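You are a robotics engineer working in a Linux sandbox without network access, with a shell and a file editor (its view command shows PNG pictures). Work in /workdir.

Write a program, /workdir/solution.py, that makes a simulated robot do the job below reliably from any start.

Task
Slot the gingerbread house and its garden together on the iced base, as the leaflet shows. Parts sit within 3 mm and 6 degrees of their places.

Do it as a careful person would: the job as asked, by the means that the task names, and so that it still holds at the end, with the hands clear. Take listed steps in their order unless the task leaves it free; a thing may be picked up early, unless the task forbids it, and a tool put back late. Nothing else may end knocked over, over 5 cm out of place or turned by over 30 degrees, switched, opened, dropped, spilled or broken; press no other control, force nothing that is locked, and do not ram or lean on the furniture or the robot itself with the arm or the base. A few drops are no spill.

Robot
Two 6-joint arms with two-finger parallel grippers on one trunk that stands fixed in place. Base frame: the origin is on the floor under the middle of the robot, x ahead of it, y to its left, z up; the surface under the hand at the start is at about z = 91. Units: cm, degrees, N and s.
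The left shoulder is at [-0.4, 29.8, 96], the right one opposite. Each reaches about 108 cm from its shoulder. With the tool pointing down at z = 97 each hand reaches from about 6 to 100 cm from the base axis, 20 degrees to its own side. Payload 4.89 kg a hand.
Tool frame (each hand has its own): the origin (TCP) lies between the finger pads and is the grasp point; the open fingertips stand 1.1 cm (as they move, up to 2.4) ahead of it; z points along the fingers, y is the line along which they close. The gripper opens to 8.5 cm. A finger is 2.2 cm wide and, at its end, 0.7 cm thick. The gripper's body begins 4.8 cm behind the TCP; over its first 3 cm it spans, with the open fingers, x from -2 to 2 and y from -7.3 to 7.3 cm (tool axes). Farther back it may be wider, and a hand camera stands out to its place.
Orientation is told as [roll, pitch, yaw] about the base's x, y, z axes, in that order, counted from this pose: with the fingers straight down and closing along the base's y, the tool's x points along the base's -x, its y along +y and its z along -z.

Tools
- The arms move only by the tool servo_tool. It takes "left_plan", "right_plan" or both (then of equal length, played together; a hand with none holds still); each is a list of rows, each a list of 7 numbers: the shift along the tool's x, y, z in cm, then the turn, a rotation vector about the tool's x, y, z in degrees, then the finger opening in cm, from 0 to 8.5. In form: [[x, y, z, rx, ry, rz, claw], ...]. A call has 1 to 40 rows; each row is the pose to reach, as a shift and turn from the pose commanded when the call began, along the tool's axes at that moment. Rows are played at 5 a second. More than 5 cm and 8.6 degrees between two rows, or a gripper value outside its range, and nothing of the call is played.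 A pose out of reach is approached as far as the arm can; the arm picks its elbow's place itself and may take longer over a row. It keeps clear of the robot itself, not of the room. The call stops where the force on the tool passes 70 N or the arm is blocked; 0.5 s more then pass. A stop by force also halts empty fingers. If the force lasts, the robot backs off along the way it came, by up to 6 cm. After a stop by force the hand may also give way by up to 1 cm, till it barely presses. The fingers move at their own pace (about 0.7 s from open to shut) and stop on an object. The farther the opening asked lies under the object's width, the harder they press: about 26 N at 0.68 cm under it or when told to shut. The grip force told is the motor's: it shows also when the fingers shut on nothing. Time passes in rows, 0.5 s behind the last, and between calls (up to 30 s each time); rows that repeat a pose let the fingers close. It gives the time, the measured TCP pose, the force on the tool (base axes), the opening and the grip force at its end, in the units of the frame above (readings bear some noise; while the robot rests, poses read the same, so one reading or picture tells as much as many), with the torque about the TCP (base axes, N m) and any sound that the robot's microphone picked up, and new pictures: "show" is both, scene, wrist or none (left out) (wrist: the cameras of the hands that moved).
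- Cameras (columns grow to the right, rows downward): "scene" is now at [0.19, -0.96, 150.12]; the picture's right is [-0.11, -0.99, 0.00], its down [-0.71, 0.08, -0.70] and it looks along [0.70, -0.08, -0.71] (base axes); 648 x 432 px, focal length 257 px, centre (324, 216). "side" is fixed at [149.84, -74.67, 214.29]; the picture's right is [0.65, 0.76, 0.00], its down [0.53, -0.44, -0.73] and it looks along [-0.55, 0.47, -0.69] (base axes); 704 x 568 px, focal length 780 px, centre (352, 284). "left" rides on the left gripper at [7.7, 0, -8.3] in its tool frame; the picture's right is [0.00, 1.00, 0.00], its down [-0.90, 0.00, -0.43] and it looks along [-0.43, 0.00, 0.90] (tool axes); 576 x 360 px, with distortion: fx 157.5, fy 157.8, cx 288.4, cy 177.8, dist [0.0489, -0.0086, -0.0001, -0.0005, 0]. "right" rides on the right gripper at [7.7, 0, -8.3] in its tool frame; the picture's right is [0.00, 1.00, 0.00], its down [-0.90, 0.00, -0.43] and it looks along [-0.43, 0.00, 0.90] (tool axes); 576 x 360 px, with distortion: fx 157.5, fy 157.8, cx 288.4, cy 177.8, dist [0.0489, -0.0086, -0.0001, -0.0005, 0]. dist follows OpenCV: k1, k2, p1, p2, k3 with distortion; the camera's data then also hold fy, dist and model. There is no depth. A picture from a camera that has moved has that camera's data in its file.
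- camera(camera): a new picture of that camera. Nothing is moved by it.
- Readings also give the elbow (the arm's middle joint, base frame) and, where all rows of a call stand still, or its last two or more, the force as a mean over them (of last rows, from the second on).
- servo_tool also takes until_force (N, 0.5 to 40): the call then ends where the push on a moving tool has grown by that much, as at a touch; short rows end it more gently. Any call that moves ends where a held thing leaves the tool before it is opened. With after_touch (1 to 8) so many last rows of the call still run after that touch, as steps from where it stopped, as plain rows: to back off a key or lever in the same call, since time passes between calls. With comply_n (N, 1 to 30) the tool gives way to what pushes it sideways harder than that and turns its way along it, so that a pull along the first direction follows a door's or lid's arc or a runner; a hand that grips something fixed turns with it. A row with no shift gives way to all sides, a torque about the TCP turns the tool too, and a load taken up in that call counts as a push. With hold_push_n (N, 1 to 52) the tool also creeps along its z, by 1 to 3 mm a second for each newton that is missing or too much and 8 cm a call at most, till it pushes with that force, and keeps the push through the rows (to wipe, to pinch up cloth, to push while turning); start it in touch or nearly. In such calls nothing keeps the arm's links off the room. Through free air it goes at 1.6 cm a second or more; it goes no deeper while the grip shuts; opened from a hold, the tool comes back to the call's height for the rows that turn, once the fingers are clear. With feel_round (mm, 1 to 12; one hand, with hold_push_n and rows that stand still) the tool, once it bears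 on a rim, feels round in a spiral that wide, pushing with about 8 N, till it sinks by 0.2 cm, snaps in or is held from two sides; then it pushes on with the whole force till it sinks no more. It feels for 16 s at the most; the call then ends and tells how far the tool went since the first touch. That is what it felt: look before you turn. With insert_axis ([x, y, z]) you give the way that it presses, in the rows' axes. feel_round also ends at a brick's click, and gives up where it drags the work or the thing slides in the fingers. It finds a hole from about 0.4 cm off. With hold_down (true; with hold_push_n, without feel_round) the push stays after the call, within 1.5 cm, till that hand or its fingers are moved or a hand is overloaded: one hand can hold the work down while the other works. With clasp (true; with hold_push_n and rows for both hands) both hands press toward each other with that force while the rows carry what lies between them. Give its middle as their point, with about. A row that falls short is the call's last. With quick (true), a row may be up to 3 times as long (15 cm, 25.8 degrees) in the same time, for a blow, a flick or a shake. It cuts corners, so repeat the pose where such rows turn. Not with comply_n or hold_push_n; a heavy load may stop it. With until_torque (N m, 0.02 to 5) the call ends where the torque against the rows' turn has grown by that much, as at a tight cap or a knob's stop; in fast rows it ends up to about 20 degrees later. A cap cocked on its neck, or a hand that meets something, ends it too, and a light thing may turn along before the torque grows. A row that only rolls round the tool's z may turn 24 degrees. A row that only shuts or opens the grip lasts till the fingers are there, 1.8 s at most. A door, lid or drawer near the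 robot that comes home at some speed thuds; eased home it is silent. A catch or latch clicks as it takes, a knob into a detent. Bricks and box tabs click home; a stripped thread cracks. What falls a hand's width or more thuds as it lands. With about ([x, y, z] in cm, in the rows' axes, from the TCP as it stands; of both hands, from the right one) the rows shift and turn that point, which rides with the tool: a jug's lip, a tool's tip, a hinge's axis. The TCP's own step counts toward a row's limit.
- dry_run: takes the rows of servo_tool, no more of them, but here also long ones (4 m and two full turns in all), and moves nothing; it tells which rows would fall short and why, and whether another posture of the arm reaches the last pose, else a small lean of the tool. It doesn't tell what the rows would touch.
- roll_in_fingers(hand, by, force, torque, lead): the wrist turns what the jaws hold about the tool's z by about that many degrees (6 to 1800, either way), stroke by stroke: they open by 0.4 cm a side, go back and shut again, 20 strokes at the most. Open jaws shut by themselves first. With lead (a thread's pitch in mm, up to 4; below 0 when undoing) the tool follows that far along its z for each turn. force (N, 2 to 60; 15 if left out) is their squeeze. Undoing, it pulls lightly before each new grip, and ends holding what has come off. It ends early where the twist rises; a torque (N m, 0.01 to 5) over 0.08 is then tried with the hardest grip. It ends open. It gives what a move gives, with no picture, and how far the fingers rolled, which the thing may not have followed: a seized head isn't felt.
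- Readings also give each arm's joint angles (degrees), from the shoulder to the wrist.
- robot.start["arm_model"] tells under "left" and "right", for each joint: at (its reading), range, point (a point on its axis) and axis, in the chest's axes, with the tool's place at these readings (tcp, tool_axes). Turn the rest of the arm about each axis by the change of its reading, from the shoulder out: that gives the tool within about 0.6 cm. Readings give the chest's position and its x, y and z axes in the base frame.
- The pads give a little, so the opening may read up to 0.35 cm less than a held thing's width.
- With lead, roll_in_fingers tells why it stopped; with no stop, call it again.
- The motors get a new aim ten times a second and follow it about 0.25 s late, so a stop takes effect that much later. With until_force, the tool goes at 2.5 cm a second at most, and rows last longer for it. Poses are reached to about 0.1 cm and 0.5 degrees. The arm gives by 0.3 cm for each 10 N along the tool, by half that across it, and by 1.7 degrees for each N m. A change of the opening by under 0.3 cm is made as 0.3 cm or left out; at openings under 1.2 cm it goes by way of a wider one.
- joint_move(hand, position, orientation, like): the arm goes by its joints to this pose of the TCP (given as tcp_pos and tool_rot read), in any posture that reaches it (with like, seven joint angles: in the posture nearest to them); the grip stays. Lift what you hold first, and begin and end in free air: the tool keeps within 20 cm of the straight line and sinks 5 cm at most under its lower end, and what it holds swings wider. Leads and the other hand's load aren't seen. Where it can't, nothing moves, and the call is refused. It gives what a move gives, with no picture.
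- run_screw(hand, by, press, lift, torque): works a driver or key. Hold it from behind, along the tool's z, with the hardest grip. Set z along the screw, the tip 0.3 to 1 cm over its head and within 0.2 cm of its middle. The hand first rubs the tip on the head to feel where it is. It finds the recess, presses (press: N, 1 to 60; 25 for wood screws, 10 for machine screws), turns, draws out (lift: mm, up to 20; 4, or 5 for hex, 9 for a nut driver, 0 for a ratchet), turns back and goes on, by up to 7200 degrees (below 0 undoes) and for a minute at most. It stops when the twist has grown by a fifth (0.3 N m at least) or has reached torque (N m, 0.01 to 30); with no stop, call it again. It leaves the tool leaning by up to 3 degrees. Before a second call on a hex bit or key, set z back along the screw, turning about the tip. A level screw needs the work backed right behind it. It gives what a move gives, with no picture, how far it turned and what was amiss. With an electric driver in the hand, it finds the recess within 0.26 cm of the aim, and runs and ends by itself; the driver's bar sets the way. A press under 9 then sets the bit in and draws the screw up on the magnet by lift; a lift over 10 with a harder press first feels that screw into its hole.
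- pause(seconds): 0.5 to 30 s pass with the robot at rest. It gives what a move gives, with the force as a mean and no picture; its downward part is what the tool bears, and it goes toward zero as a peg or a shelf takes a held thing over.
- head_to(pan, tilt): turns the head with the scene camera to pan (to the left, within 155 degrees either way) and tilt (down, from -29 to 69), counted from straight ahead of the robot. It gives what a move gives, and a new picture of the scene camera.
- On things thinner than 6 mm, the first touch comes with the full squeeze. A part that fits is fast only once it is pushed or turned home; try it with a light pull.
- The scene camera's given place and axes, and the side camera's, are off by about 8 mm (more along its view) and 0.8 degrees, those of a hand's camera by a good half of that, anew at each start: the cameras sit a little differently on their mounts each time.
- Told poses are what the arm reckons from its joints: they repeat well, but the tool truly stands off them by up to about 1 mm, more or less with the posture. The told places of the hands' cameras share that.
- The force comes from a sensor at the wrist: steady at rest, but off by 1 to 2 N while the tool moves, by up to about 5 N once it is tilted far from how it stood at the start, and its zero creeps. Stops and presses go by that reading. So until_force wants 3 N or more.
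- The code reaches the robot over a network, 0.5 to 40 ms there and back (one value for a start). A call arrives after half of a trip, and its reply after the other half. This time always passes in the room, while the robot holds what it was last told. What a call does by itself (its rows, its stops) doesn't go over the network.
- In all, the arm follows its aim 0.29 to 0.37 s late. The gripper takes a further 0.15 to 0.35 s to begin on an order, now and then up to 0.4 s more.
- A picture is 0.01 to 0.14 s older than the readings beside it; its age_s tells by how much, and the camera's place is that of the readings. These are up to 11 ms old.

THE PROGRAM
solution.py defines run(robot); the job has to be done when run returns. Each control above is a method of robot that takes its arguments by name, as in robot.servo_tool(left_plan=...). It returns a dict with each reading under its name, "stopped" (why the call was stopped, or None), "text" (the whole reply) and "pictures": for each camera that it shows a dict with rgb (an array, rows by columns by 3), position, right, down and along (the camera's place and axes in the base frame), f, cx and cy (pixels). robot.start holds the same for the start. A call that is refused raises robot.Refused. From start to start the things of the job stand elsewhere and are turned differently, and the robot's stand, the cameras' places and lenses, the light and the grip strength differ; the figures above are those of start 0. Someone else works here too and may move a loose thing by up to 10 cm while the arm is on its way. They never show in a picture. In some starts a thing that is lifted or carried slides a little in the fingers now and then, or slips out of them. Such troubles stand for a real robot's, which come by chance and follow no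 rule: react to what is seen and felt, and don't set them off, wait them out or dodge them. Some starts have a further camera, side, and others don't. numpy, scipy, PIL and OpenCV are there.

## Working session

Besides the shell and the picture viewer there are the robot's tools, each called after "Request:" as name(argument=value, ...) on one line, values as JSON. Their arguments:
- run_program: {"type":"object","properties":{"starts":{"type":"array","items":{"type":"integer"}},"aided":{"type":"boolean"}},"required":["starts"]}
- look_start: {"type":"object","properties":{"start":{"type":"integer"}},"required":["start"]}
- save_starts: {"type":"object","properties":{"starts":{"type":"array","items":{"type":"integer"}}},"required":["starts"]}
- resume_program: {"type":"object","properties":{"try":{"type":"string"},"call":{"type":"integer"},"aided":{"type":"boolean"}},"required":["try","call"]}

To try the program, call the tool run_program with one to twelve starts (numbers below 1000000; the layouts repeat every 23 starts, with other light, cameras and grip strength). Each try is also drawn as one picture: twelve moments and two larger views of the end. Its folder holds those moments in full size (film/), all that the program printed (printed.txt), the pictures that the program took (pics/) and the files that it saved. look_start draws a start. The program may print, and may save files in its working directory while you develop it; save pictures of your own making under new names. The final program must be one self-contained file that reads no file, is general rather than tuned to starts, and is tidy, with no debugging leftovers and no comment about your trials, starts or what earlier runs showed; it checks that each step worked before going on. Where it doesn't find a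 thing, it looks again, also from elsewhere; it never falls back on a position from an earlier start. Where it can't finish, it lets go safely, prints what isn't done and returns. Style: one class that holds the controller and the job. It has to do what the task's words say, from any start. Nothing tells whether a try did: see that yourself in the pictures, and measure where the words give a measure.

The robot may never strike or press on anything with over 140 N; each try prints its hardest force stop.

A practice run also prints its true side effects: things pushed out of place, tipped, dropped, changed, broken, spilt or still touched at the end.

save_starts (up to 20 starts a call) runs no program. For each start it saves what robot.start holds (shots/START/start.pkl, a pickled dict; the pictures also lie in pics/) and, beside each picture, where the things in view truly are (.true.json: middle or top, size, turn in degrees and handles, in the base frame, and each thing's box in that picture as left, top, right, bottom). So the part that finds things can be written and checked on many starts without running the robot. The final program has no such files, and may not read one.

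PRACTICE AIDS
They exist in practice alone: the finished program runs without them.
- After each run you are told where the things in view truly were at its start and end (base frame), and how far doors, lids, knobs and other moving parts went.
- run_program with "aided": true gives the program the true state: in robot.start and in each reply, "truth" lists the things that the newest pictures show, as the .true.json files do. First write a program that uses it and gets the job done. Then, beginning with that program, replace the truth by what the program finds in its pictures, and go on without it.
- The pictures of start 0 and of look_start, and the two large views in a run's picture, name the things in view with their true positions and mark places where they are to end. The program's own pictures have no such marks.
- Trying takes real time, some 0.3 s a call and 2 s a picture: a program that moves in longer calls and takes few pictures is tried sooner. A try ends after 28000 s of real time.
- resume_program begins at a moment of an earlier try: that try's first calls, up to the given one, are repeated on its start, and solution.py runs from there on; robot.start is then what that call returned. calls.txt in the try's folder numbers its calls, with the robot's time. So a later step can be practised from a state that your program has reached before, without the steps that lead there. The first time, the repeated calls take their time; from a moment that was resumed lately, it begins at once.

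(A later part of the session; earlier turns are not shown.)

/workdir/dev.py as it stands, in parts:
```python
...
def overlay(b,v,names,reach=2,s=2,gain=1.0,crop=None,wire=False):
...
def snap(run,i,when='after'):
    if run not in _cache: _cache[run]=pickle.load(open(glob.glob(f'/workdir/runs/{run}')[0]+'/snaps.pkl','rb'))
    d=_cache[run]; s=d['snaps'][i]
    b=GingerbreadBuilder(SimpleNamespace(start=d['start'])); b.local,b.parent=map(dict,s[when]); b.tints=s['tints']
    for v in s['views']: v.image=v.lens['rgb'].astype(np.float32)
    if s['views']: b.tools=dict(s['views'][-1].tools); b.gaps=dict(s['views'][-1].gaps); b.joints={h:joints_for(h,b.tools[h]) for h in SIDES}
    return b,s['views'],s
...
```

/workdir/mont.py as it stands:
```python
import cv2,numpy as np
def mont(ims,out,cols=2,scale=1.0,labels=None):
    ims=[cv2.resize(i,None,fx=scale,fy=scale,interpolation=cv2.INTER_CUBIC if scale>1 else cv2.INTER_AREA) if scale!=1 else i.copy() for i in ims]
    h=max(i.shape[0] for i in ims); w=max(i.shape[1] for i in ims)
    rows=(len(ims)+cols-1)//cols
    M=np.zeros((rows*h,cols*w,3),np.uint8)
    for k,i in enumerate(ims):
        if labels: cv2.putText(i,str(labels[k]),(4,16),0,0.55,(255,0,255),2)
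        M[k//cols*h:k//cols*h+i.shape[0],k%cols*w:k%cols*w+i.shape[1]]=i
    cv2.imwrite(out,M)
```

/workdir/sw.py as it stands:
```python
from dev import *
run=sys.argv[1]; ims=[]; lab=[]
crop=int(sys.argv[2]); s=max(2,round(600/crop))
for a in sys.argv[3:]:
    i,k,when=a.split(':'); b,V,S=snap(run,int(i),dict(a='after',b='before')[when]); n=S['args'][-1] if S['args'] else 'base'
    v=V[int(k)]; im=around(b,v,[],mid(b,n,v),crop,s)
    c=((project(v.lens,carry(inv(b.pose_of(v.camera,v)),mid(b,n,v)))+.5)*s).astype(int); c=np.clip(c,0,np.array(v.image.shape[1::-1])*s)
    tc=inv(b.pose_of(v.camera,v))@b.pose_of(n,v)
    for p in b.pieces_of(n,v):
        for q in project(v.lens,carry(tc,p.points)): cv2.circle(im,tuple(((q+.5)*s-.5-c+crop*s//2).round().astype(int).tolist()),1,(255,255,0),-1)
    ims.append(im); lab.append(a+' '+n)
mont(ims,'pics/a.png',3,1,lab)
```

View /workdir/pics/a.png

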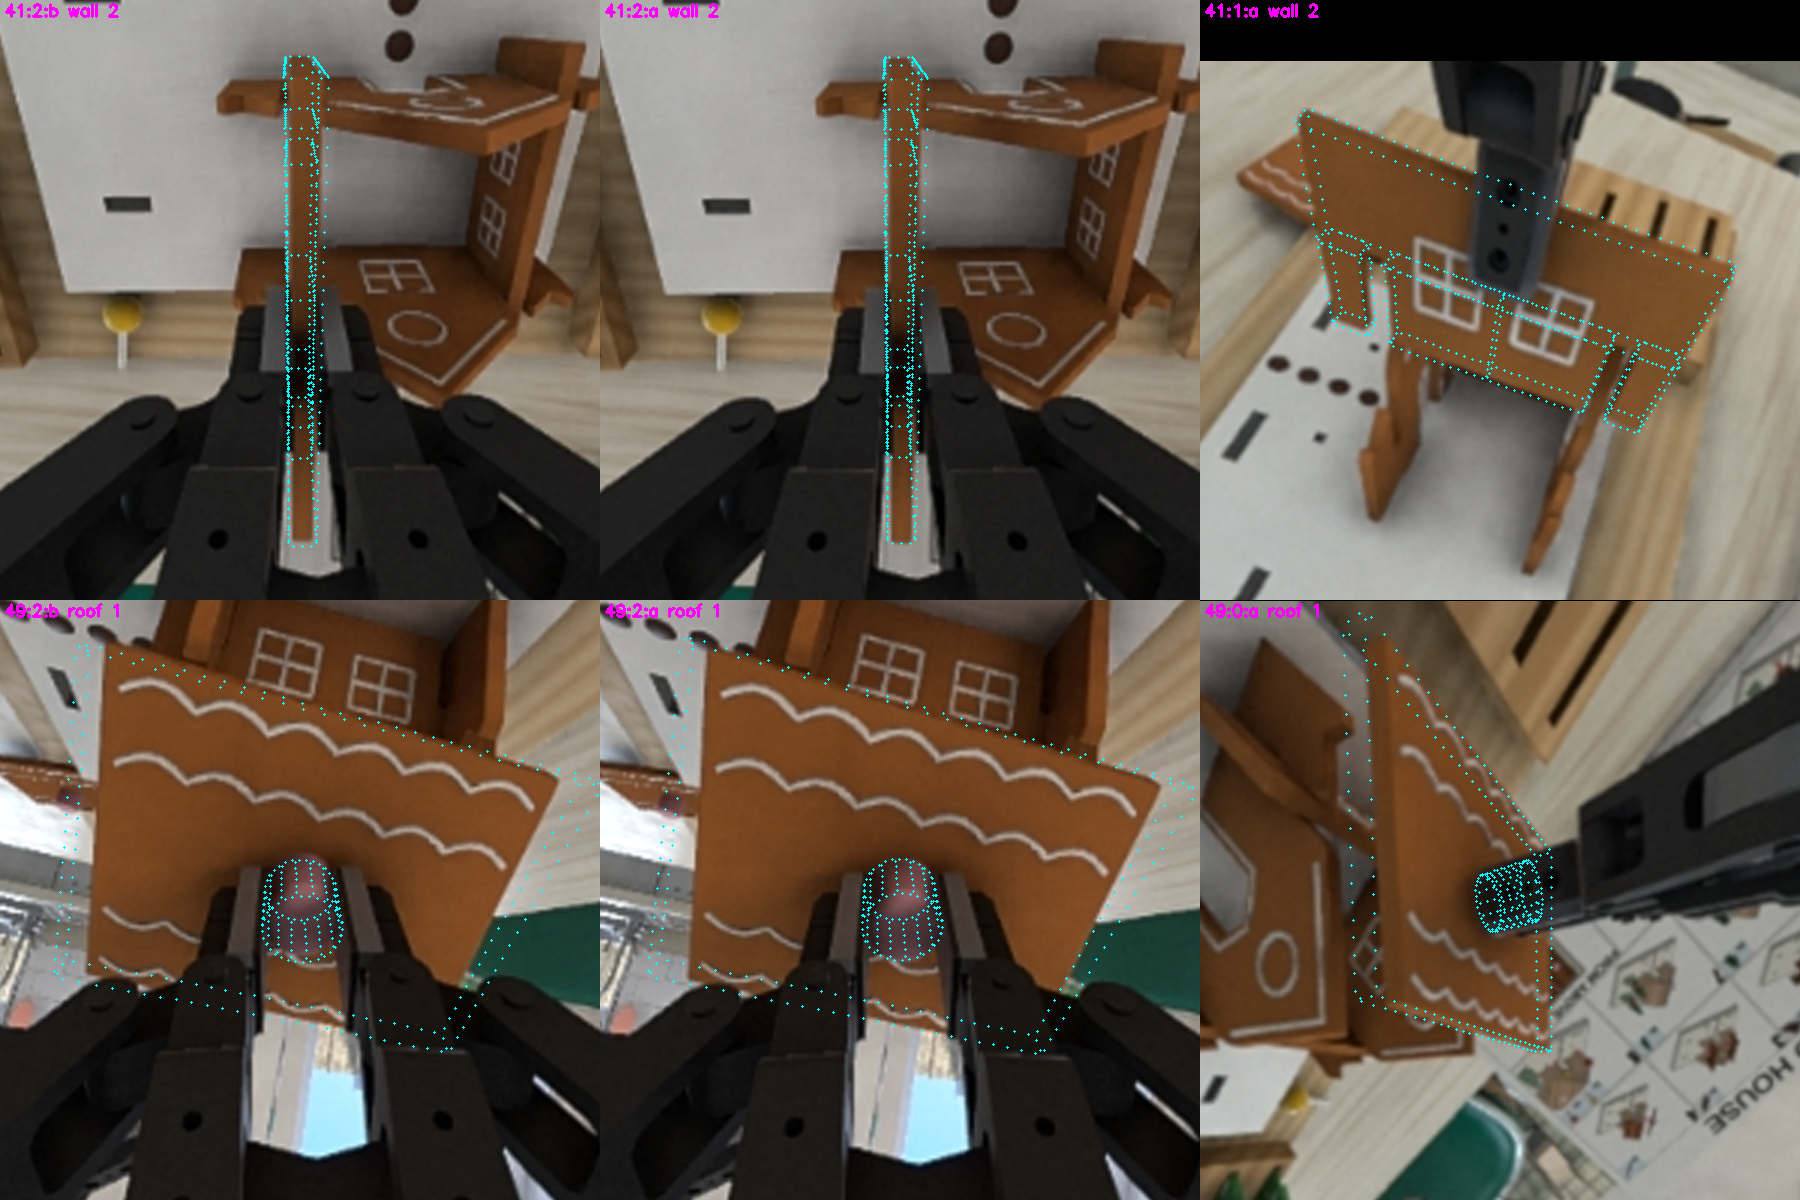

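```bash
cd /workdir && python3 sw.py 012_start12 150 47:0:a 47:1:a 47:2:a 22:1:a 38:1:a 36:1:a
```

```text
(no output)
```

View /workdir/pics/a.png

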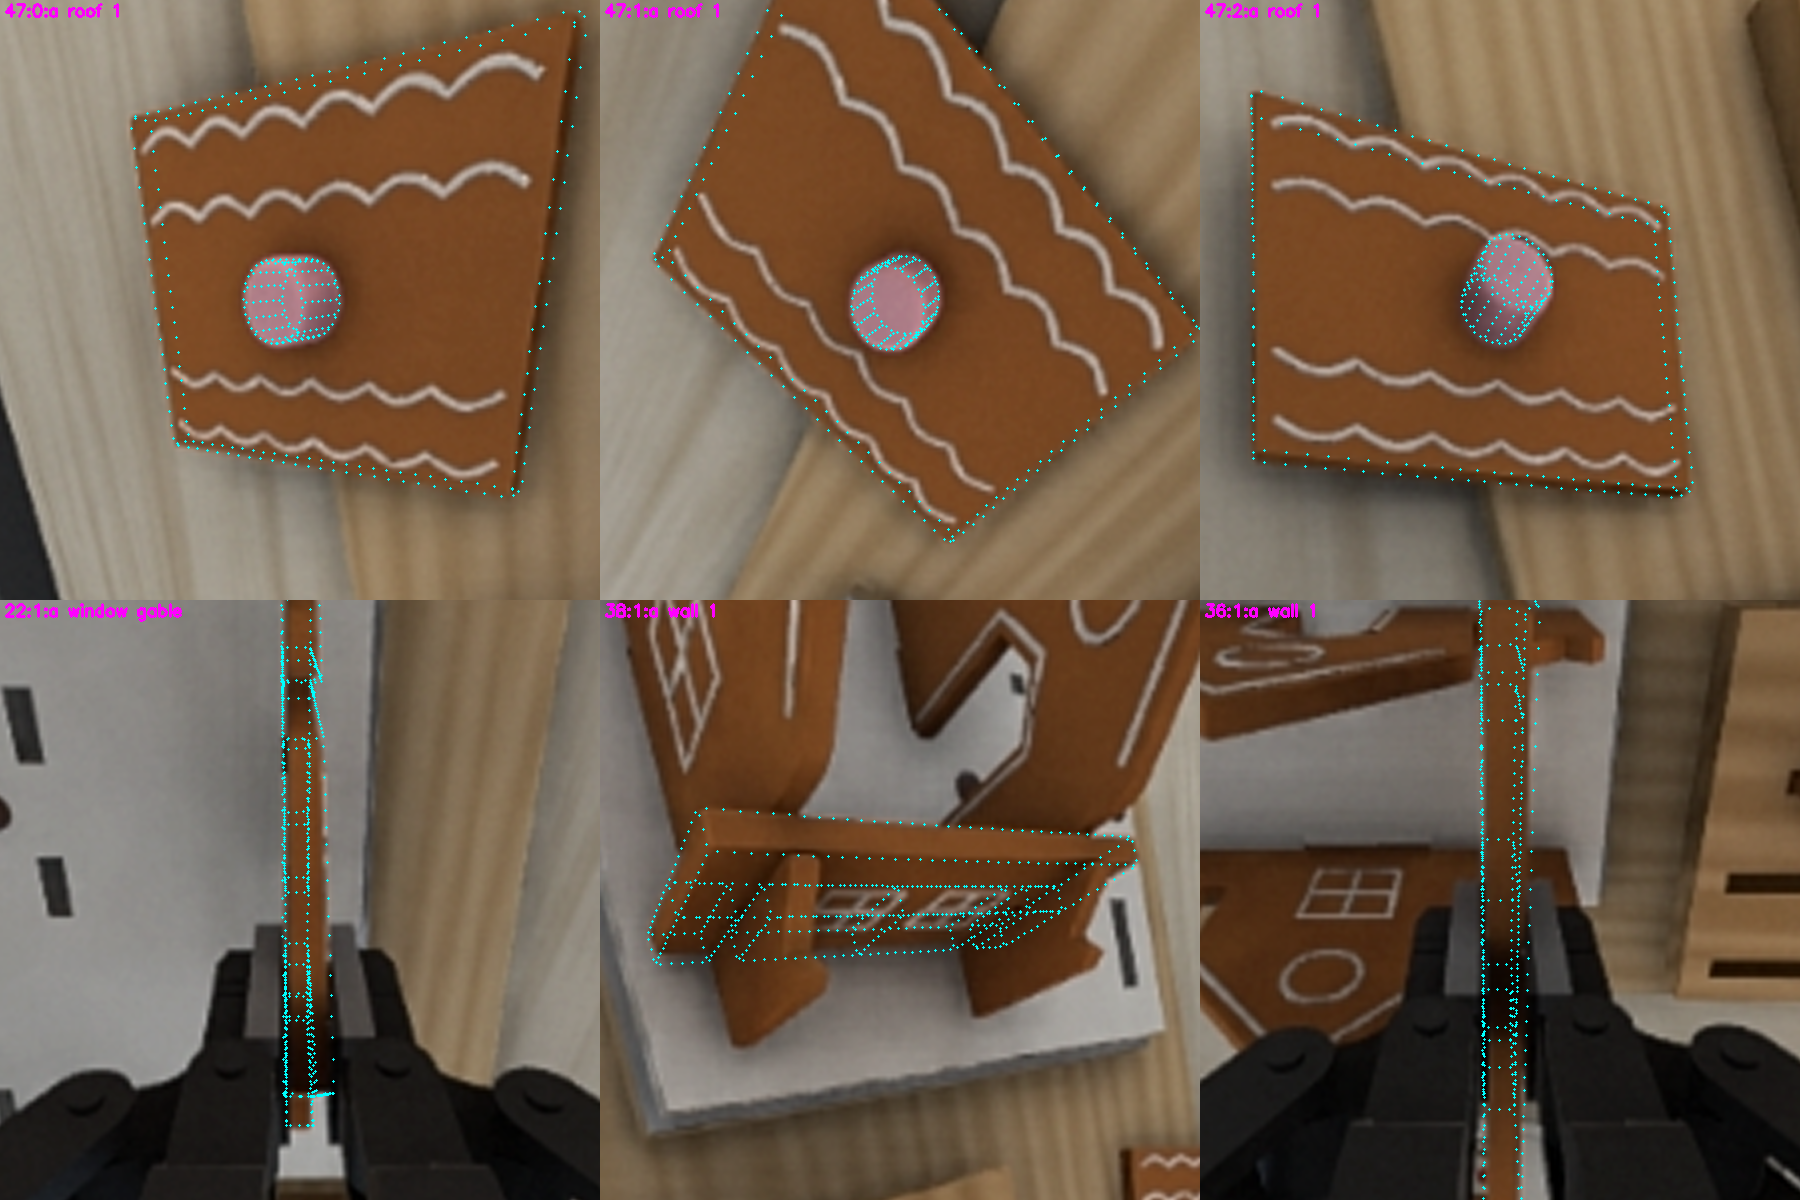

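```bash
cd /workdir && python3 - <<'EOF'
from dev import *
b,V,S=snap('012_start12',49,'before')
ims=[overlay(b,V[2],['roof 1',V[2].camera.split()[0]],s=3,wire=True,gain=1.3)]
print(b.local['roof 1'], b.local['left camera'], {k:V[2].lens[k] for k in ('f','fy','cx','cy','dist')})
cv2.imwrite('pics/a.png',ims[0])
EOF
```

```text
[[-0.97 -0.26 -0.    0.  ]
 [-0.26  0.97 -0.    0.  ]
 [ 0.    0.   -1.    3.04]
 [ 0.    0.    0.    1.  ]] [[-0.01 -0.9  -0.43  7.27]
 [ 1.   -0.01 -0.01 -0.32]
 [ 0.   -0.43  0.9  -8.73]
 [ 0.    0.    0.    1.  ]] {'f': 157.5, 'fy': 157.8, 'cx': 288.4, 'cy': 177.8, 'dist': array([ 0.05, -0.01, -0.  , -0.  ,  0.  ])}
```

View /workdir/pics/a.png

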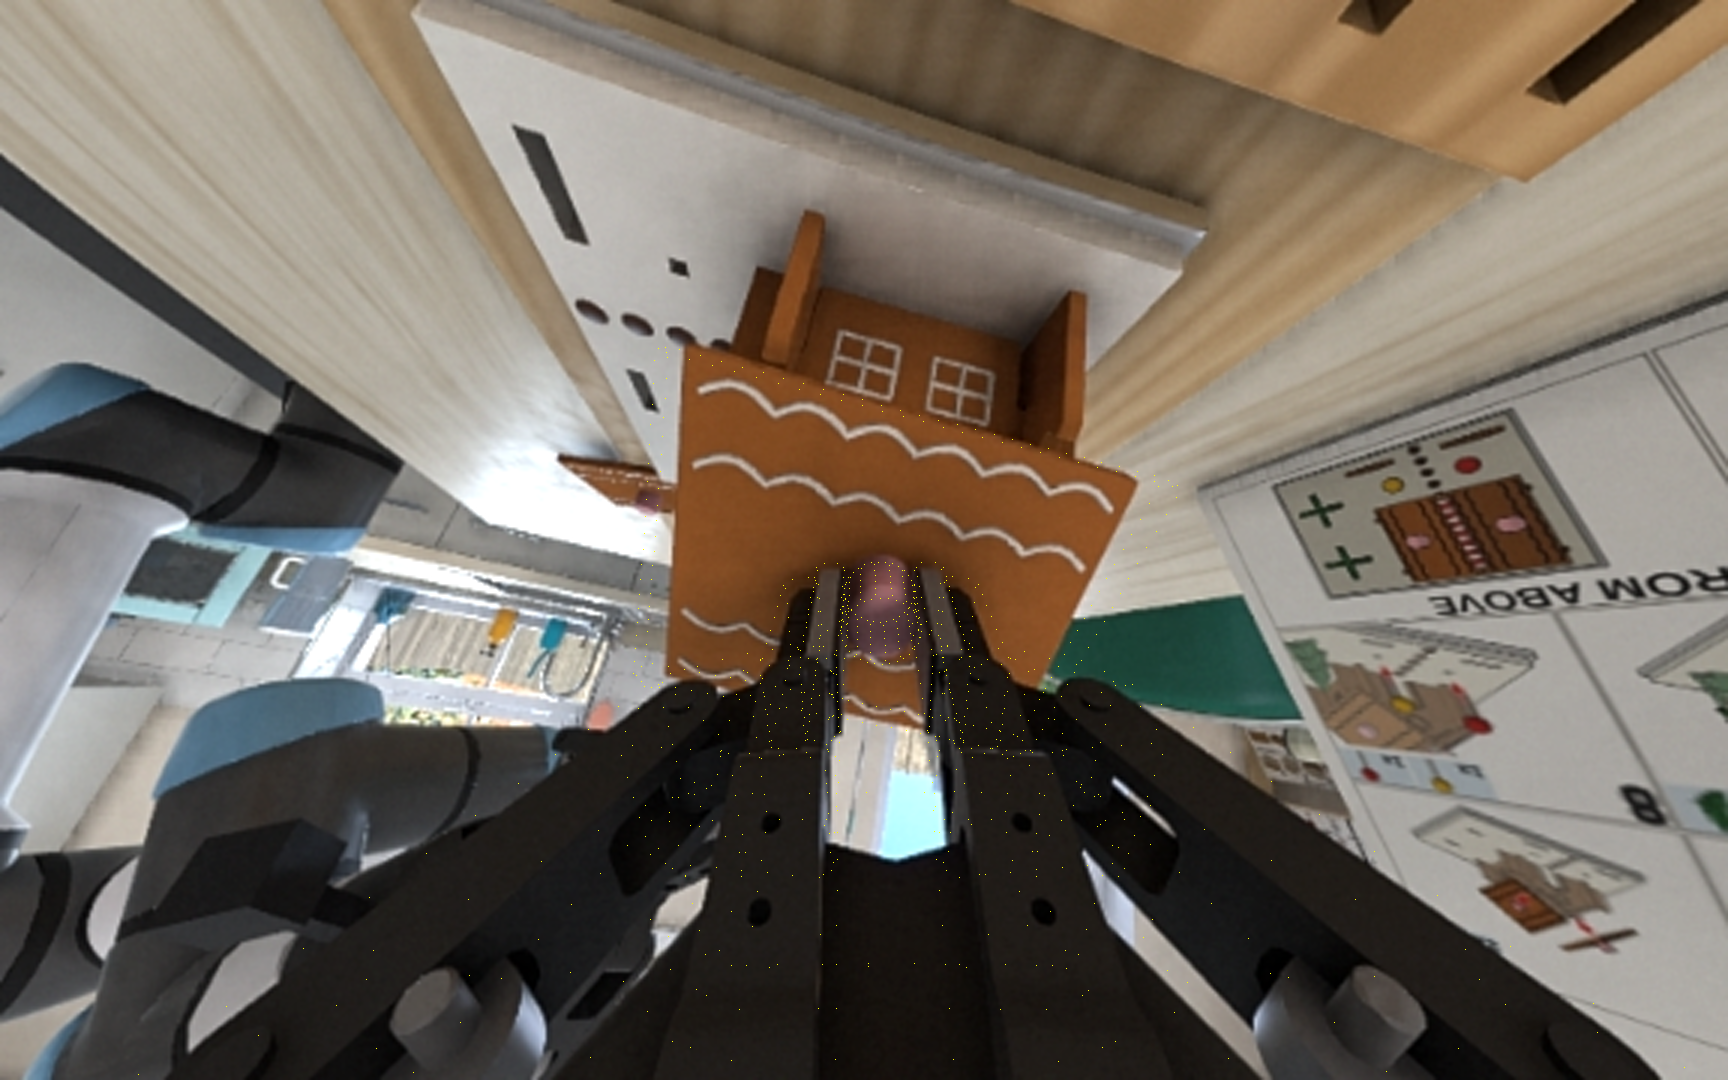

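```bash
cd /workdir; wc -l src/*; cat mk; ls
```

```text
  413 src/a_model.py
  344 src/b2_job.py
  487 src/b_job.py
    4 src/c_run.py
   62 src/z_debug.py
 1310 total
#!/bin/bash
cd /workdir
if [ "$1" = final ]; then cat src/a_model.py src/b_job.py src/b2_job.py src/c_run.py > solution.py
else cat src/a_model.py src/b_job.py src/b2_job.py src/c_run.py src/${1:-z_debug}.py > solution.py; fi
python3 -c "import solution"
ba.npy
ba.py
cal010.pkl
dev.py
ed.py
lib0.py
log.txt
mk
mont.py
pics
runs
shots
solution.py
src
start0
sv.py
sw.py
t1.py
t2.py
t3.py
t4.py
t5.py
t6.py
util.py
```

```bash
cd /workdir; cat src/a_model.py
```

```text
"""Slots the gingerbread house and its garden together on the iced base.

Every thing is modelled as a set of convex pieces. The same models serve to find the things in
the pictures, to measure their poses by their edges, and to keep the hands clear of them.
Lengths are in cm, angles in degrees, forces in N. A pose is a 4 x 4 matrix.
"""
from collections import namedtuple
from functools import lru_cache
from itertools import islice, product
from types import SimpleNamespace

import cv2
import numpy as np
from numpy.linalg import inv, norm
from scipy.spatial import ConvexHull
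from scipy.spatial.distance import cdist
from scipy.spatial.transform import Rotation

# ---------------------------------------------------------------- poses

UP = np.array([0.0, 0.0, 1.0])


def pose(shift=(0, 0, 0), turn=(0, 0, 0)):
    """The pose with this shift and this rotation vector."""
    matrix = np.eye(4)
    matrix[:3, :3] = cv2.Rodrigues(np.radians(np.array(turn, float)))[0]
    matrix[:3, 3] = shift
    return matrix


def step(numbers):
    return pose(numbers[:3], numbers[3:6])


def numbers_of(matrix):
    """The shift and the rotation vector of a pose, as six numbers."""
    return np.r_[matrix[:3, 3], Rotation.from_matrix(matrix[:3, :3]).as_rotvec(degrees=True)]


def carry(matrix, points):
    return np.asarray(points) @ matrix[:3, :3].T + matrix[:3, 3]


def unit(vectors):
    return vectors / (norm(vectors, axis=-1, keepdims=True) + 1e-12)


def from_axes(origin, z_axis, y_hint):
    """The pose with this z axis whose y axis is nearest to the hint."""
    z = unit(np.array(z_axis, float))
    x = unit(np.cross(y_hint, z))
    return np.vstack([np.c_[x, np.cross(z, x), z, origin], [0, 0, 0, 1]])


def angle(a, b):
    return np.degrees(np.arccos(np.clip(unit(a) @ unit(b), -1, 1)))


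def turn_onto(a, b):
    """The least turn that takes one direction onto another."""
    return pose(turn=unit(np.cross(a, b)) * angle(a, b))


def ramp(value, zero_at, one_at):
    return np.clip((value - zero_at) / (one_at - zero_at), 0, 1)


SAME = pose()
HALF_TURN = pose(turn=(0, 0, 180))
FINGERS_DOWN = pose(turn=(0, 180, 0))

# ---------------------------------------------------------------- shapes

COLOURS = {
    "table": (158, 150, 138), "wood": (145, 118, 84), "white": (172, 172, 172),
    "hole": (50, 42, 36), "ginger": (118, 66, 36), "green": (20, 62, 28), "pink": (185, 135, 150),
    "red": (140, 40, 38), "yellow": (165, 130, 30), "stick": (172, 172, 172),
    "black": (30, 30, 30), "unknown": (0, 0, 0)}
COLOUR_NUMBER = {name: number for number, name in enumerate(COLOURS)}
LOG_COLOUR = np.log(np.array(list(COLOURS.values())) + 6.0)


def piece(colour, corners, spacing=0.35):
    """A convex piece: its planes, and points along its edges with their directions."""
    corners = np.unique(np.round(corners, 5), axis=0)
    planes = np.unique(ConvexHull(corners).equations.round(4) + 0.0, axis=0)
    lies_on = (np.abs(corners @ planes[:, :3].T + planes[:, 3]) < 3e-3).astype(int)
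    points, directions = [], []
    for i, j in np.argwhere(np.triu(lies_on @ lies_on.T >= 2, 1)):
        edge = corners[j] - corners[i]
        if norm(edge) > 0.05:
            count = int(np.ceil(norm(edge) / spacing))
            points += [corners[i] + edge * (k + 0.5) / count for k in range(count)]
            directions += [unit(edge)] * count
    low, high = corners.min(0), corners.max(0)
    bounds = np.r_[np.c_[np.eye(3), -high], np.c_[-np.eye(3), low]]
    return SimpleNamespace(
        colour=COLOUR_NUMBER[colour], corners=corners, planes=np.r_[planes, bounds],
        low=low, high=high, centre=(low + high) / 2, radius=norm(high - low) / 2,
        points=np.array(points), directions=np.array(directions))


def box(colour, x, y, z, spacing=0.35):
    return piece(colour, list(product(x, y, z)), spacing)


def plate(colour, middle, *sides):
    """A plate 0.8 thick from convex outlines (x, z): one across its middle, the others mirrored."""
    outlines = [middle + [(-x, z) for x, z in middle]]
    outlines += [[(sign * x, z) for x, z in side] for side in sides for sign in (1, -1)]
    return [piece(colour, [(x, y, z) for x, z in outline for y in (-0.4, 0.4)])
            for outline in outlines]


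def rod(colour, radius, span, at=SAME, spacing=0.35):
    """A round rod along z."""
    turns = np.arange(16) * np.pi / 8
    ring = 1.013 * radius * np.c_[np.cos(turns), np.sin(turns)]
    return piece(colour, carry(at, [(x, y, z) for x, y in ring for z in span]), spacing)


def directions_all_round(count):
    z = np.linspace(-1, 1, 2 * count + 1)[1::2]
    turns = np.arange(count) * np.pi * (3 - np.sqrt(5))
    return np.c_[np.sqrt(1 - z * z) * np.cos(turns), np.sqrt(1 - z * z) * np.sin(turns), z]


def marking(x, y, length, width=0.9):
    """The mouth of a slot in the base."""
    return box("hole", (x - length / 2, x + length / 2), (y - width / 2, y + width / 2),
               (-0.01, 0.01), 0.25)


def leaning(colour, across, heights):
    """A patch of the leaflet, which leans back."""
    return piece(colour, [(x, 0.47 * z + y, z) for x, y, z in product(across, (0, 0.5), heights)], 2)


def lollipop(colour):
    """Its origin is the middle of the ball; the stick points along -z."""
    return [piece(colour, 1.215 * directions_all_round(110)), rod("stick", 0.27, (-STICK, -1.1), spacing=0.2)]


TABLE_TOP = 91.0
BOARD_TOP = 92.2
BASE_TOP = 94.6
STICK = 5.2
ALONG_X = pose(turn=(0, 90, 0))
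GABLE_SIDES = ([(4.55, 0), (5.45, 0), (5.45, 3), (4.55, 3)],
               [(5.45, 0), (6.9, 0), (6.9, 5), (5.45, 6.45)],
               [(6.9, 0), (8, 0), (8, 5.05), (7.47, 5.57), (6.9, 5)])
TREE_TIERS = ([(0.45, 0.8), (3.2, 0.8), (2.05, 3.4), (0.45, 3.4)],
              [(0.45, 3.4), (2.6, 3.4), (1.35, 5.8), (0.45, 5.8)])

# A plate's origin is where its middle meets the top of the base; the base's is on its top.
SHAPES = {
    "table": [box("table", (19, 125), (-75, 95), (-4, 0), 50)],
    "board": [box("wood", (-12.5, 67.3), (-25.65, 7.65), (-1.2, 0), 1.5),
              box("wood", (-9.5, 9.5), (-10.8, 6.3), (0, 2.2), 1),
              box("wood", (45.5, 64.5), (-9.05, 6.75), (0, 2.2), 1),
              *[box("wood", (x - 0.5, x + 0.5), (-13.4, -11.4), (0, 1), 1) for x in (51, 59)]],
    "leaflet": [leaning("white", (-21, 21), (0, 26.7)), leaning("hole", (-19.7, 10.6), (24.5, 26.1)),
                *[leaning("ginger", (x - 1.6, x + 1.6), (z - 1.2, z + 1.2))
                  for x, z in ((-5.2, 20.8), (5.2, 20.8), (15.4, 20.8), (-2.4, 5.6), (11.2, 5.6))]],
    "base": [box("white", (-14, 14), (-11, 11), (-2.1, 0), 1.5),
             box("white", (-14.5, 14.5), (-11.5, 11.5), (-2.4, -2.1), 1.5),
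             marking(-4.5, 8.5, 5.1), marking(-7.5, -0.5, 2.5), marking(-1.5, -0.5, 2.5),
             marking(9.5, 5.5, 2.5), marking(9.5, -4.5, 2.5),
             marking(-10.1, -9.2, 3.7), marking(1.1, -9.2, 3.7),
             marking(-8.5, -5.5, 0.66, 0.66), marking(-0.5, -5.5, 0.66, 0.66),
             *[rod("hole", 0.68, (-0.01, 0.03), pose((-4.5, -2.2 - 1.95 * k, 0)))
               for k in range(5)]],
    "door gable": plate("ginger", [(1.5, 5.1), (1.5, 10.4), (0, 11.9)],
                        [(1.5, 0), (4.55, 0), (4.55, 7.35), (1.5, 10.4)],
                        [(0, 5.1), (1.5, 4.3), (1.5, 5.1)],
                        [(1.8, 0), (1.8, -1.2), (4.2, -1.2), (4.2, 0)], *GABLE_SIDES),
    "window gable": plate("ginger", [(4.55, 0), (4.55, 7.35), (0, 11.9)],
                          [(0, 0), (0, -1.2), (2.5, -1.2), (2.5, 0)], *GABLE_SIDES),
    "wall": plate("ginger", [(6.4, 3), (6.4, 6)], [(0, 0), (4.05, 0), (4.05, 3), (0, 3)],
                  [(4.95, 0), (6.4, 0), (6.4, 3), (4.95, 3)]),
    "lower tree half": plate("green", [(0.45, -1.2), (0.45, 3.8)], *TREE_TIERS,
                             [(0.45, -1.2), (1.2, -1.2), (1.2, 0.8), (0.45, 0.8)],
                             [(0.45, 5.8), (1.85, 5.8), (1.06, 7.5), (0.45, 7.5)]),
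    "pointed tree half": plate("green", [(1.85, 5.8), (0, 9.8)], *TREE_TIERS,
                               [(0.45, 0), (1.2, 0), (1.2, 0.8), (0.45, 0.8)],
                               [(0, 3.8), (0.45, 3.8), (0.45, 5.8), (0, 5.8)]),
    "fence": plate("ginger", [(0.6, 0), (0.6, 2.7), (0, 3.3)],
                   [(0, 0), (0, -1.2), (1.8, -1.2), (1.8, 0)],
                   *[[(x - 0.6, 0), (x + 0.6, 0), (x + 0.6, 2.7), (x, 3.3), (x - 0.6, 2.7)]
                     for x in (1.2, 2.4)]),
    "roof": [box("ginger", (-4.9, 4.9), (-6.5, 6.5), (-0.4, 0.4), 0.5), rod("pink", 1, (0.4, 2.2))],
    "candy stick": [rod("red" if k % 2 else "white", 0.6,
                        (11 * k / 15 - 5.5, 11 * (k + 1) / 15 - 5.5), ALONG_X) for k in range(15)],
    "red lollipop": lollipop("red"),
    "yellow lollipop": lollipop("yellow"),
}

# ---------------------------------------------------------------- the robot

SIDES = {"left": 1, "right": -1}
UPPER_ARM, FOREARM, SIDE_STEP, WRIST_STEP, HAND_LENGTH = 42.5, 39.2, 13.4, 10.0, 24.21
SHOULDER, ARM_RADIUS = np.array([6.0, -42.0, 96.0]), 6.0
JOINT_RANGE = np.array([(-24.5, 110), (-60, 100), (16, 150), (-55, 260), (22, 158), (-168, 168)])
STEPS = np.array([0.1, 0.1, 0.1, 0.5, 0.5, 0.5])  # the arm moves by whole steps of this size


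def other(hand):
    return "left" if hand == "right" else "right"


def finger_tip(gap):
    """How far the finger tips stand ahead of the TCP."""
    return np.sqrt(5.7 ** 2 - (gap / 2 - 0.6) ** 2) - 3.3


@lru_cache(maxsize=None)
def gripper(gap):
    """The pieces of a hand at this opening, in its tool frame; the two pads come first."""
    g, tip = gap / 2, finger_tip(gap)
    links = [("black", 1.1, [(g, tip), (g + 0.72, tip), (g + 0.72, tip - 3.8), (g, tip - 3.8)]),
             ("unknown", 1.1, [(g + 0.7, tip - 0.65), (g + 1.45, tip - 0.9),
                               (g + 1.45, tip - 4), (g + 0.7, tip - 4)]),
             ("unknown", 1.4, [(g, tip - 3.8), (g + 1.45, tip - 3.9), (g + 3.1, tip - 4.6),
                               (g + 3.1, tip - 6), (g, tip - 6.3)]),
             ("unknown", 1.4, [(g + 3.1, tip - 4.6), (6.4 + 0.2 * g, -6.6 - 0.5 * g),
                               (6.4 + 0.2 * g, -8.5 - 0.4 * g), (3, -10), (g + 1.5, tip - 6)]),
             ("unknown", 2.0, [(g, tip - 4.9), (g + 1.4, tip - 4.9), (2, -10), (0.6, -10)])]
    pieces = [piece(colour, [(x, sign * y, z) for y, z in outline for x in (-half, half)], 0.5)
              for colour, half, outline in links for sign in (1, -1)]
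    palm = [(x, sign * y, z) for half, y, z in ((1.9, 2.8, -4.8), (3.2, 4, -7), (3.8, 4, -9.3))
            for x in (-half, half) for sign in (1, -1)]
    return pieces + [piece("unknown", palm, 0.7), rod("unknown", 4, (-19, -9.3), spacing=2),
                     box("unknown", (-6.2, -3.5), (-2, 2), (-12.5, -8), 0.7)]


@lru_cache(maxsize=None)
def gripper_points(gap):
    """Points all over a hand and its camera, each with the room that it is to keep."""
    pieces = gripper(gap) + [box("unknown", (4, 9.7), (-2.4, 2.4), (-12, -7.8), 0.7)]
    points = np.vstack([array for p in pieces for array in (p.points, p.corners)])
    return np.c_[points, np.clip(0.08 * (finger_tip(gap) - 2 - points[:, 2]), 0, 1)]


def mirrored(matrix, hand):
    """The left arm is the mirror image of the right one."""
    mirror = np.diag([1.0, -SIDES[hand], 1, 1])
    return mirror @ matrix @ mirror


def shoulder_of(hand):
    return SHOULDER * (1, -SIDES[hand], 1)


def joints_for(hand, tool):
    """The six joint angles for a tool pose, or None where they are out of the working range."""
    x, _, z, tcp = mirrored(tool, hand)[:3].T
    wrist = tcp - HAND_LENGTH * z - SHOULDER
    if norm(wrist[:2]) < 1.5 * SIDE_STEP:
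        return None
    swing = np.arctan2(wrist[1], wrist[0]) - np.arcsin(SIDE_STEP / norm(wrist[:2]))
    ahead = np.array([np.cos(swing), np.sin(swing), 0])
    aside = np.array([-ahead[1], ahead[0], 0])
    link = unit(np.cross(z, aside))
    end = wrist - WRIST_STEP * link
    out, up = end @ ahead, end[2]
    cosine = (out ** 2 + up ** 2 - UPPER_ARM ** 2 - FOREARM ** 2) / (2 * UPPER_ARM * FOREARM)
    elbow = np.arccos(np.clip(cosine, -1, 1))
    lift = np.arctan2(out, up) - np.arctan2(FOREARM * np.sin(elbow), UPPER_ARM + FOREARM * cosine)
    pitch = lift + elbow + np.arctan2(link[2], link @ ahead)
    roll = np.arctan2(np.cross(-link, x) @ z, -link @ x)
    joints = np.degrees([swing, lift, elbow, pitch, np.arccos(z @ aside), roll])
    return joints if np.all((joints > JOINT_RANGE[:, 0]) & (joints < JOINT_RANGE[:, 1])) else None


def arm_at(hand, joints):
    """The tool pose at these joint angles, and balls (x, y, z, radius) that enclose the arm."""
    swing, lift, elbow, pitch, tilt, roll = np.radians(joints)
    ahead = np.array([np.cos(swing), np.sin(swing), 0])
    aside = np.array([-ahead[1], ahead[0], 0])
    upper, fore, link = (np.sin(a) * ahead + np.cos(a) * UP
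                         for a in (lift, lift + elbow, lift + elbow - pitch + np.pi / 2))
    bend = SHOULDER + UPPER_ARM * upper
    end = bend + FOREARM * fore
    corner = end + SIDE_STEP * aside
    wrist = corner + WRIST_STEP * link
    z = np.cos(tilt) * aside + np.sin(tilt) * np.cross(aside, link)
    x = -np.cos(roll) * link - np.sin(roll) * np.cross(z, link)
    tool = np.vstack([np.c_[x, np.cross(z, x), z, wrist + HAND_LENGTH * z], [0, 0, 0, 1]])
    chain = [bend + SIDE_STEP * aside, bend, end, corner, wrist, wrist + 5 * z]
    centres = np.vstack([np.linspace(a, b, int(norm(b - a) / 4) + 2)
                         for a, b in zip(chain, chain[1:])])
    return mirrored(tool, hand), np.c_[centres * (1, -SIDES[hand], 1), np.full(len(centres), ARM_RADIUS)]


# ---------------------------------------------------------------- rays and distances

def bounds_of(pieces):
    return np.min([p.low for p in pieces], axis=0), np.max([p.high for p in pieces], axis=0)


def distance_to(pieces, points, radii, limit):
    """The least distance from balls to pieces, counted up to the limit."""
    low, high = bounds_of(pieces)
    near = np.maximum(points - high, low - points).max(1) - radii < limit
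    points, radii = points[near], radii[near]
    for p in pieces if near.any() else ():
        limit = min(limit, ((points @ p.planes[:, :3].T + p.planes[:, 3]).max(1) - radii).min())
    return limit


def hits(p, origins, rays):
    """The rays (unit vectors) that hit a piece, and how far they run."""
    to_centre = p.centre - origins
    along = np.maximum(np.einsum("ij,ij->i", rays, to_centre), 0)
    near = np.flatnonzero(np.einsum("ij,ij->i", to_centre, to_centre) - along ** 2 < p.radius ** 2)
    if not len(near):
        return near, np.zeros(0)
    slopes = rays[near] @ p.planes[:, :3].T + 1e-12
    runs = -(origins[near] @ p.planes[:, :3].T + p.planes[:, 3]) / slopes
    enter = np.where(slopes < 0, runs, -np.inf).max(1)
    leave = np.where(slopes > 0, runs, np.inf).min(1)
    hit = (enter < leave) & (enter > 0)
    return near[hit], enter[hit]


# ---------------------------------------------------------------- pictures

GAMMA = 2.2


def project(lens, points):
    """Array coordinates (column, row) of points that are given in the camera's frame."""
    depth = np.maximum(points[..., 2], 1e-3)
    x, y = points[..., 0] / depth, points[..., 1] / depth
    k1, k2, p1, p2, _ = lens.get("dist", np.zeros(5))
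    square = np.minimum(x * x + y * y, 5)
    scale = 1 + square * (k1 + k2 * square)
    column = x * scale + 2 * p1 * x * y + p2 * (square + 2 * x * x)
    row = y * scale + p1 * (square + 2 * y * y) + 2 * p2 * x * y
    return np.stack([lens["cx"] + lens["f"] * column,
                     lens["cy"] + lens.get("fy", lens["f"]) * row], -1) - 0.5


def sample(image, pixels):
    """The image's values at a two-dimensional array of pixels; 0 outside it."""
    pixels = np.clip(pixels, -9, 9999).astype(np.float32)
    return cv2.remap(image, pixels[..., 0], pixels[..., 1], cv2.INTER_LINEAR)


def colour_maps(image):
    """For each telling colour, how much each pixel looks like it (0 to 1)."""
    logs = np.log(cv2.GaussianBlur(image, (0, 0), 0.7) + 4)
    warm, sunny = logs[..., 0] - logs[..., 1], logs[..., 1] - logs[..., 2]
    light = logs[..., 1] - np.percentile(logs[..., 1], 90)
    around = cv2.morphologyEx(logs, cv2.MORPH_CLOSE, np.ones((13, 13)))
    white = ramp(around[..., 0] - around[..., 2], 0.3, 0.15) * ramp(
        around[..., 1] - np.percentile(logs[..., 1], 90), -0.7, -0.4)

    def without_icing(share):
        return cv2.morphologyEx(share, cv2.MORPH_CLOSE, np.ones((7, 7)))

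    return {
        "ginger": without_icing(ramp(warm, 0.28, 0.42) * ramp(sunny - 0.35 * warm, 0, 0.15)
                                * ramp(sunny - warm, 0.75, 0.5)),
        "green": without_icing(ramp(warm, -0.15, -0.4) * ramp(sunny, 0.2, 0.4)),
        "pink": ramp(warm, 0.1, 0.2) * ramp(warm, 0.7, 0.5) * ramp(sunny, 0.08, -0.02)
        * ramp(light, -1.3, -0.9),
        "red": ramp(warm, 0.4, 0.7) * ramp(sunny - 0.35 * warm, 0.1, -0.05),
        "yellow": ramp(sunny - warm, 0.4, 0.7) * ramp(warm, -0.05, 0.08) * ramp(light, -1.4, -1),
        "hole": ramp(around[..., 1] - logs[..., 1], 0.12, 0.6) * white,
        "white": white * ramp(around[..., 1] - logs[..., 1], 0.3, 0.1)}


def find_edges(image, pixels, normals, colours, reach):
    """Looks along each normal for the step from the first of its two colours to the second.

    Gives how far from the pixel the step lies, and whether there is one.
    """
    half = int(np.clip(reach, 3, 7))
    places = np.arange(-2 * reach - 7, 2 * reach + 8) / 2
    profiles = sample(image, pixels[:, None] + places[:, None] * normals[:, None])
    soften = np.eye(3) - 0.22
    expected = (LOG_COLOUR[colours[:, 1]] - LOG_COLOUR[colours[:, 0]]) @ soften
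    size = norm(expected, axis=1, keepdims=True)
    sums = np.cumsum(np.log(profiles + 6) @ soften, axis=1)
    sums = np.concatenate([np.zeros_like(sums[:, :1]), sums], axis=1)
    at = np.arange(7, len(places) - 7)
    steps = (sums[:, at + half + 1] - sums[:, at + 1] - sums[:, at] + sums[:, at - half]) / half
    strength = np.where(size > 0.15, np.einsum("nmc,nc->nm", steps, expected) / size ** 2,
                        norm(steps, axis=2) / 0.12)
    peaks = np.zeros(strength.shape, bool)
    peaks[:, 1:-1] = (strength[:, 1:-1] >= strength[:, :-2]) & (strength[:, 1:-1] > strength[:, 2:])
    merit = peaks * np.minimum(strength, 0.8 + 0.1 * strength) * (1 - 0.4 * (places[at] / reach) ** 2)
    best = merit.argmax(1)
    rows = np.arange(len(best))
    window = profiles[rows[:, None], at[best][:, None] + np.arange(-5, 6)] ** GAMMA
    rises = np.maximum(np.einsum("nmc,nc->nm", np.diff(window, axis=1),
                                 window[:, -1] - window[:, 0]), 1e-6) ** 2
    offsets = places[at[best]] + rises @ np.linspace(-2.25, 2.25, 10) / rises.sum(1)
    return offsets, peaks[rows, best] & (strength[rows, best] > 0.25)


def solve(errors, spread, start):
    """The numbers that make the pixel errors small, robustly, and lie about `spread` from 0."""
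    numbers = np.array(start, float)
    for width in (3, 1.5, 0.8, 0.5, 0.5):
        now = errors(numbers)
        slopes = np.stack([errors(numbers + 1e-3 * e) - now for e in np.eye(len(numbers))], 1) * 1e3
        weighted = slopes.T * (1.5 / (1 + (now / width) ** 2))
        numbers -= np.linalg.solve(weighted @ slopes + np.diag(spread ** -2.0),
                                   weighted @ now + numbers / spread ** 2)
    return numbers
```

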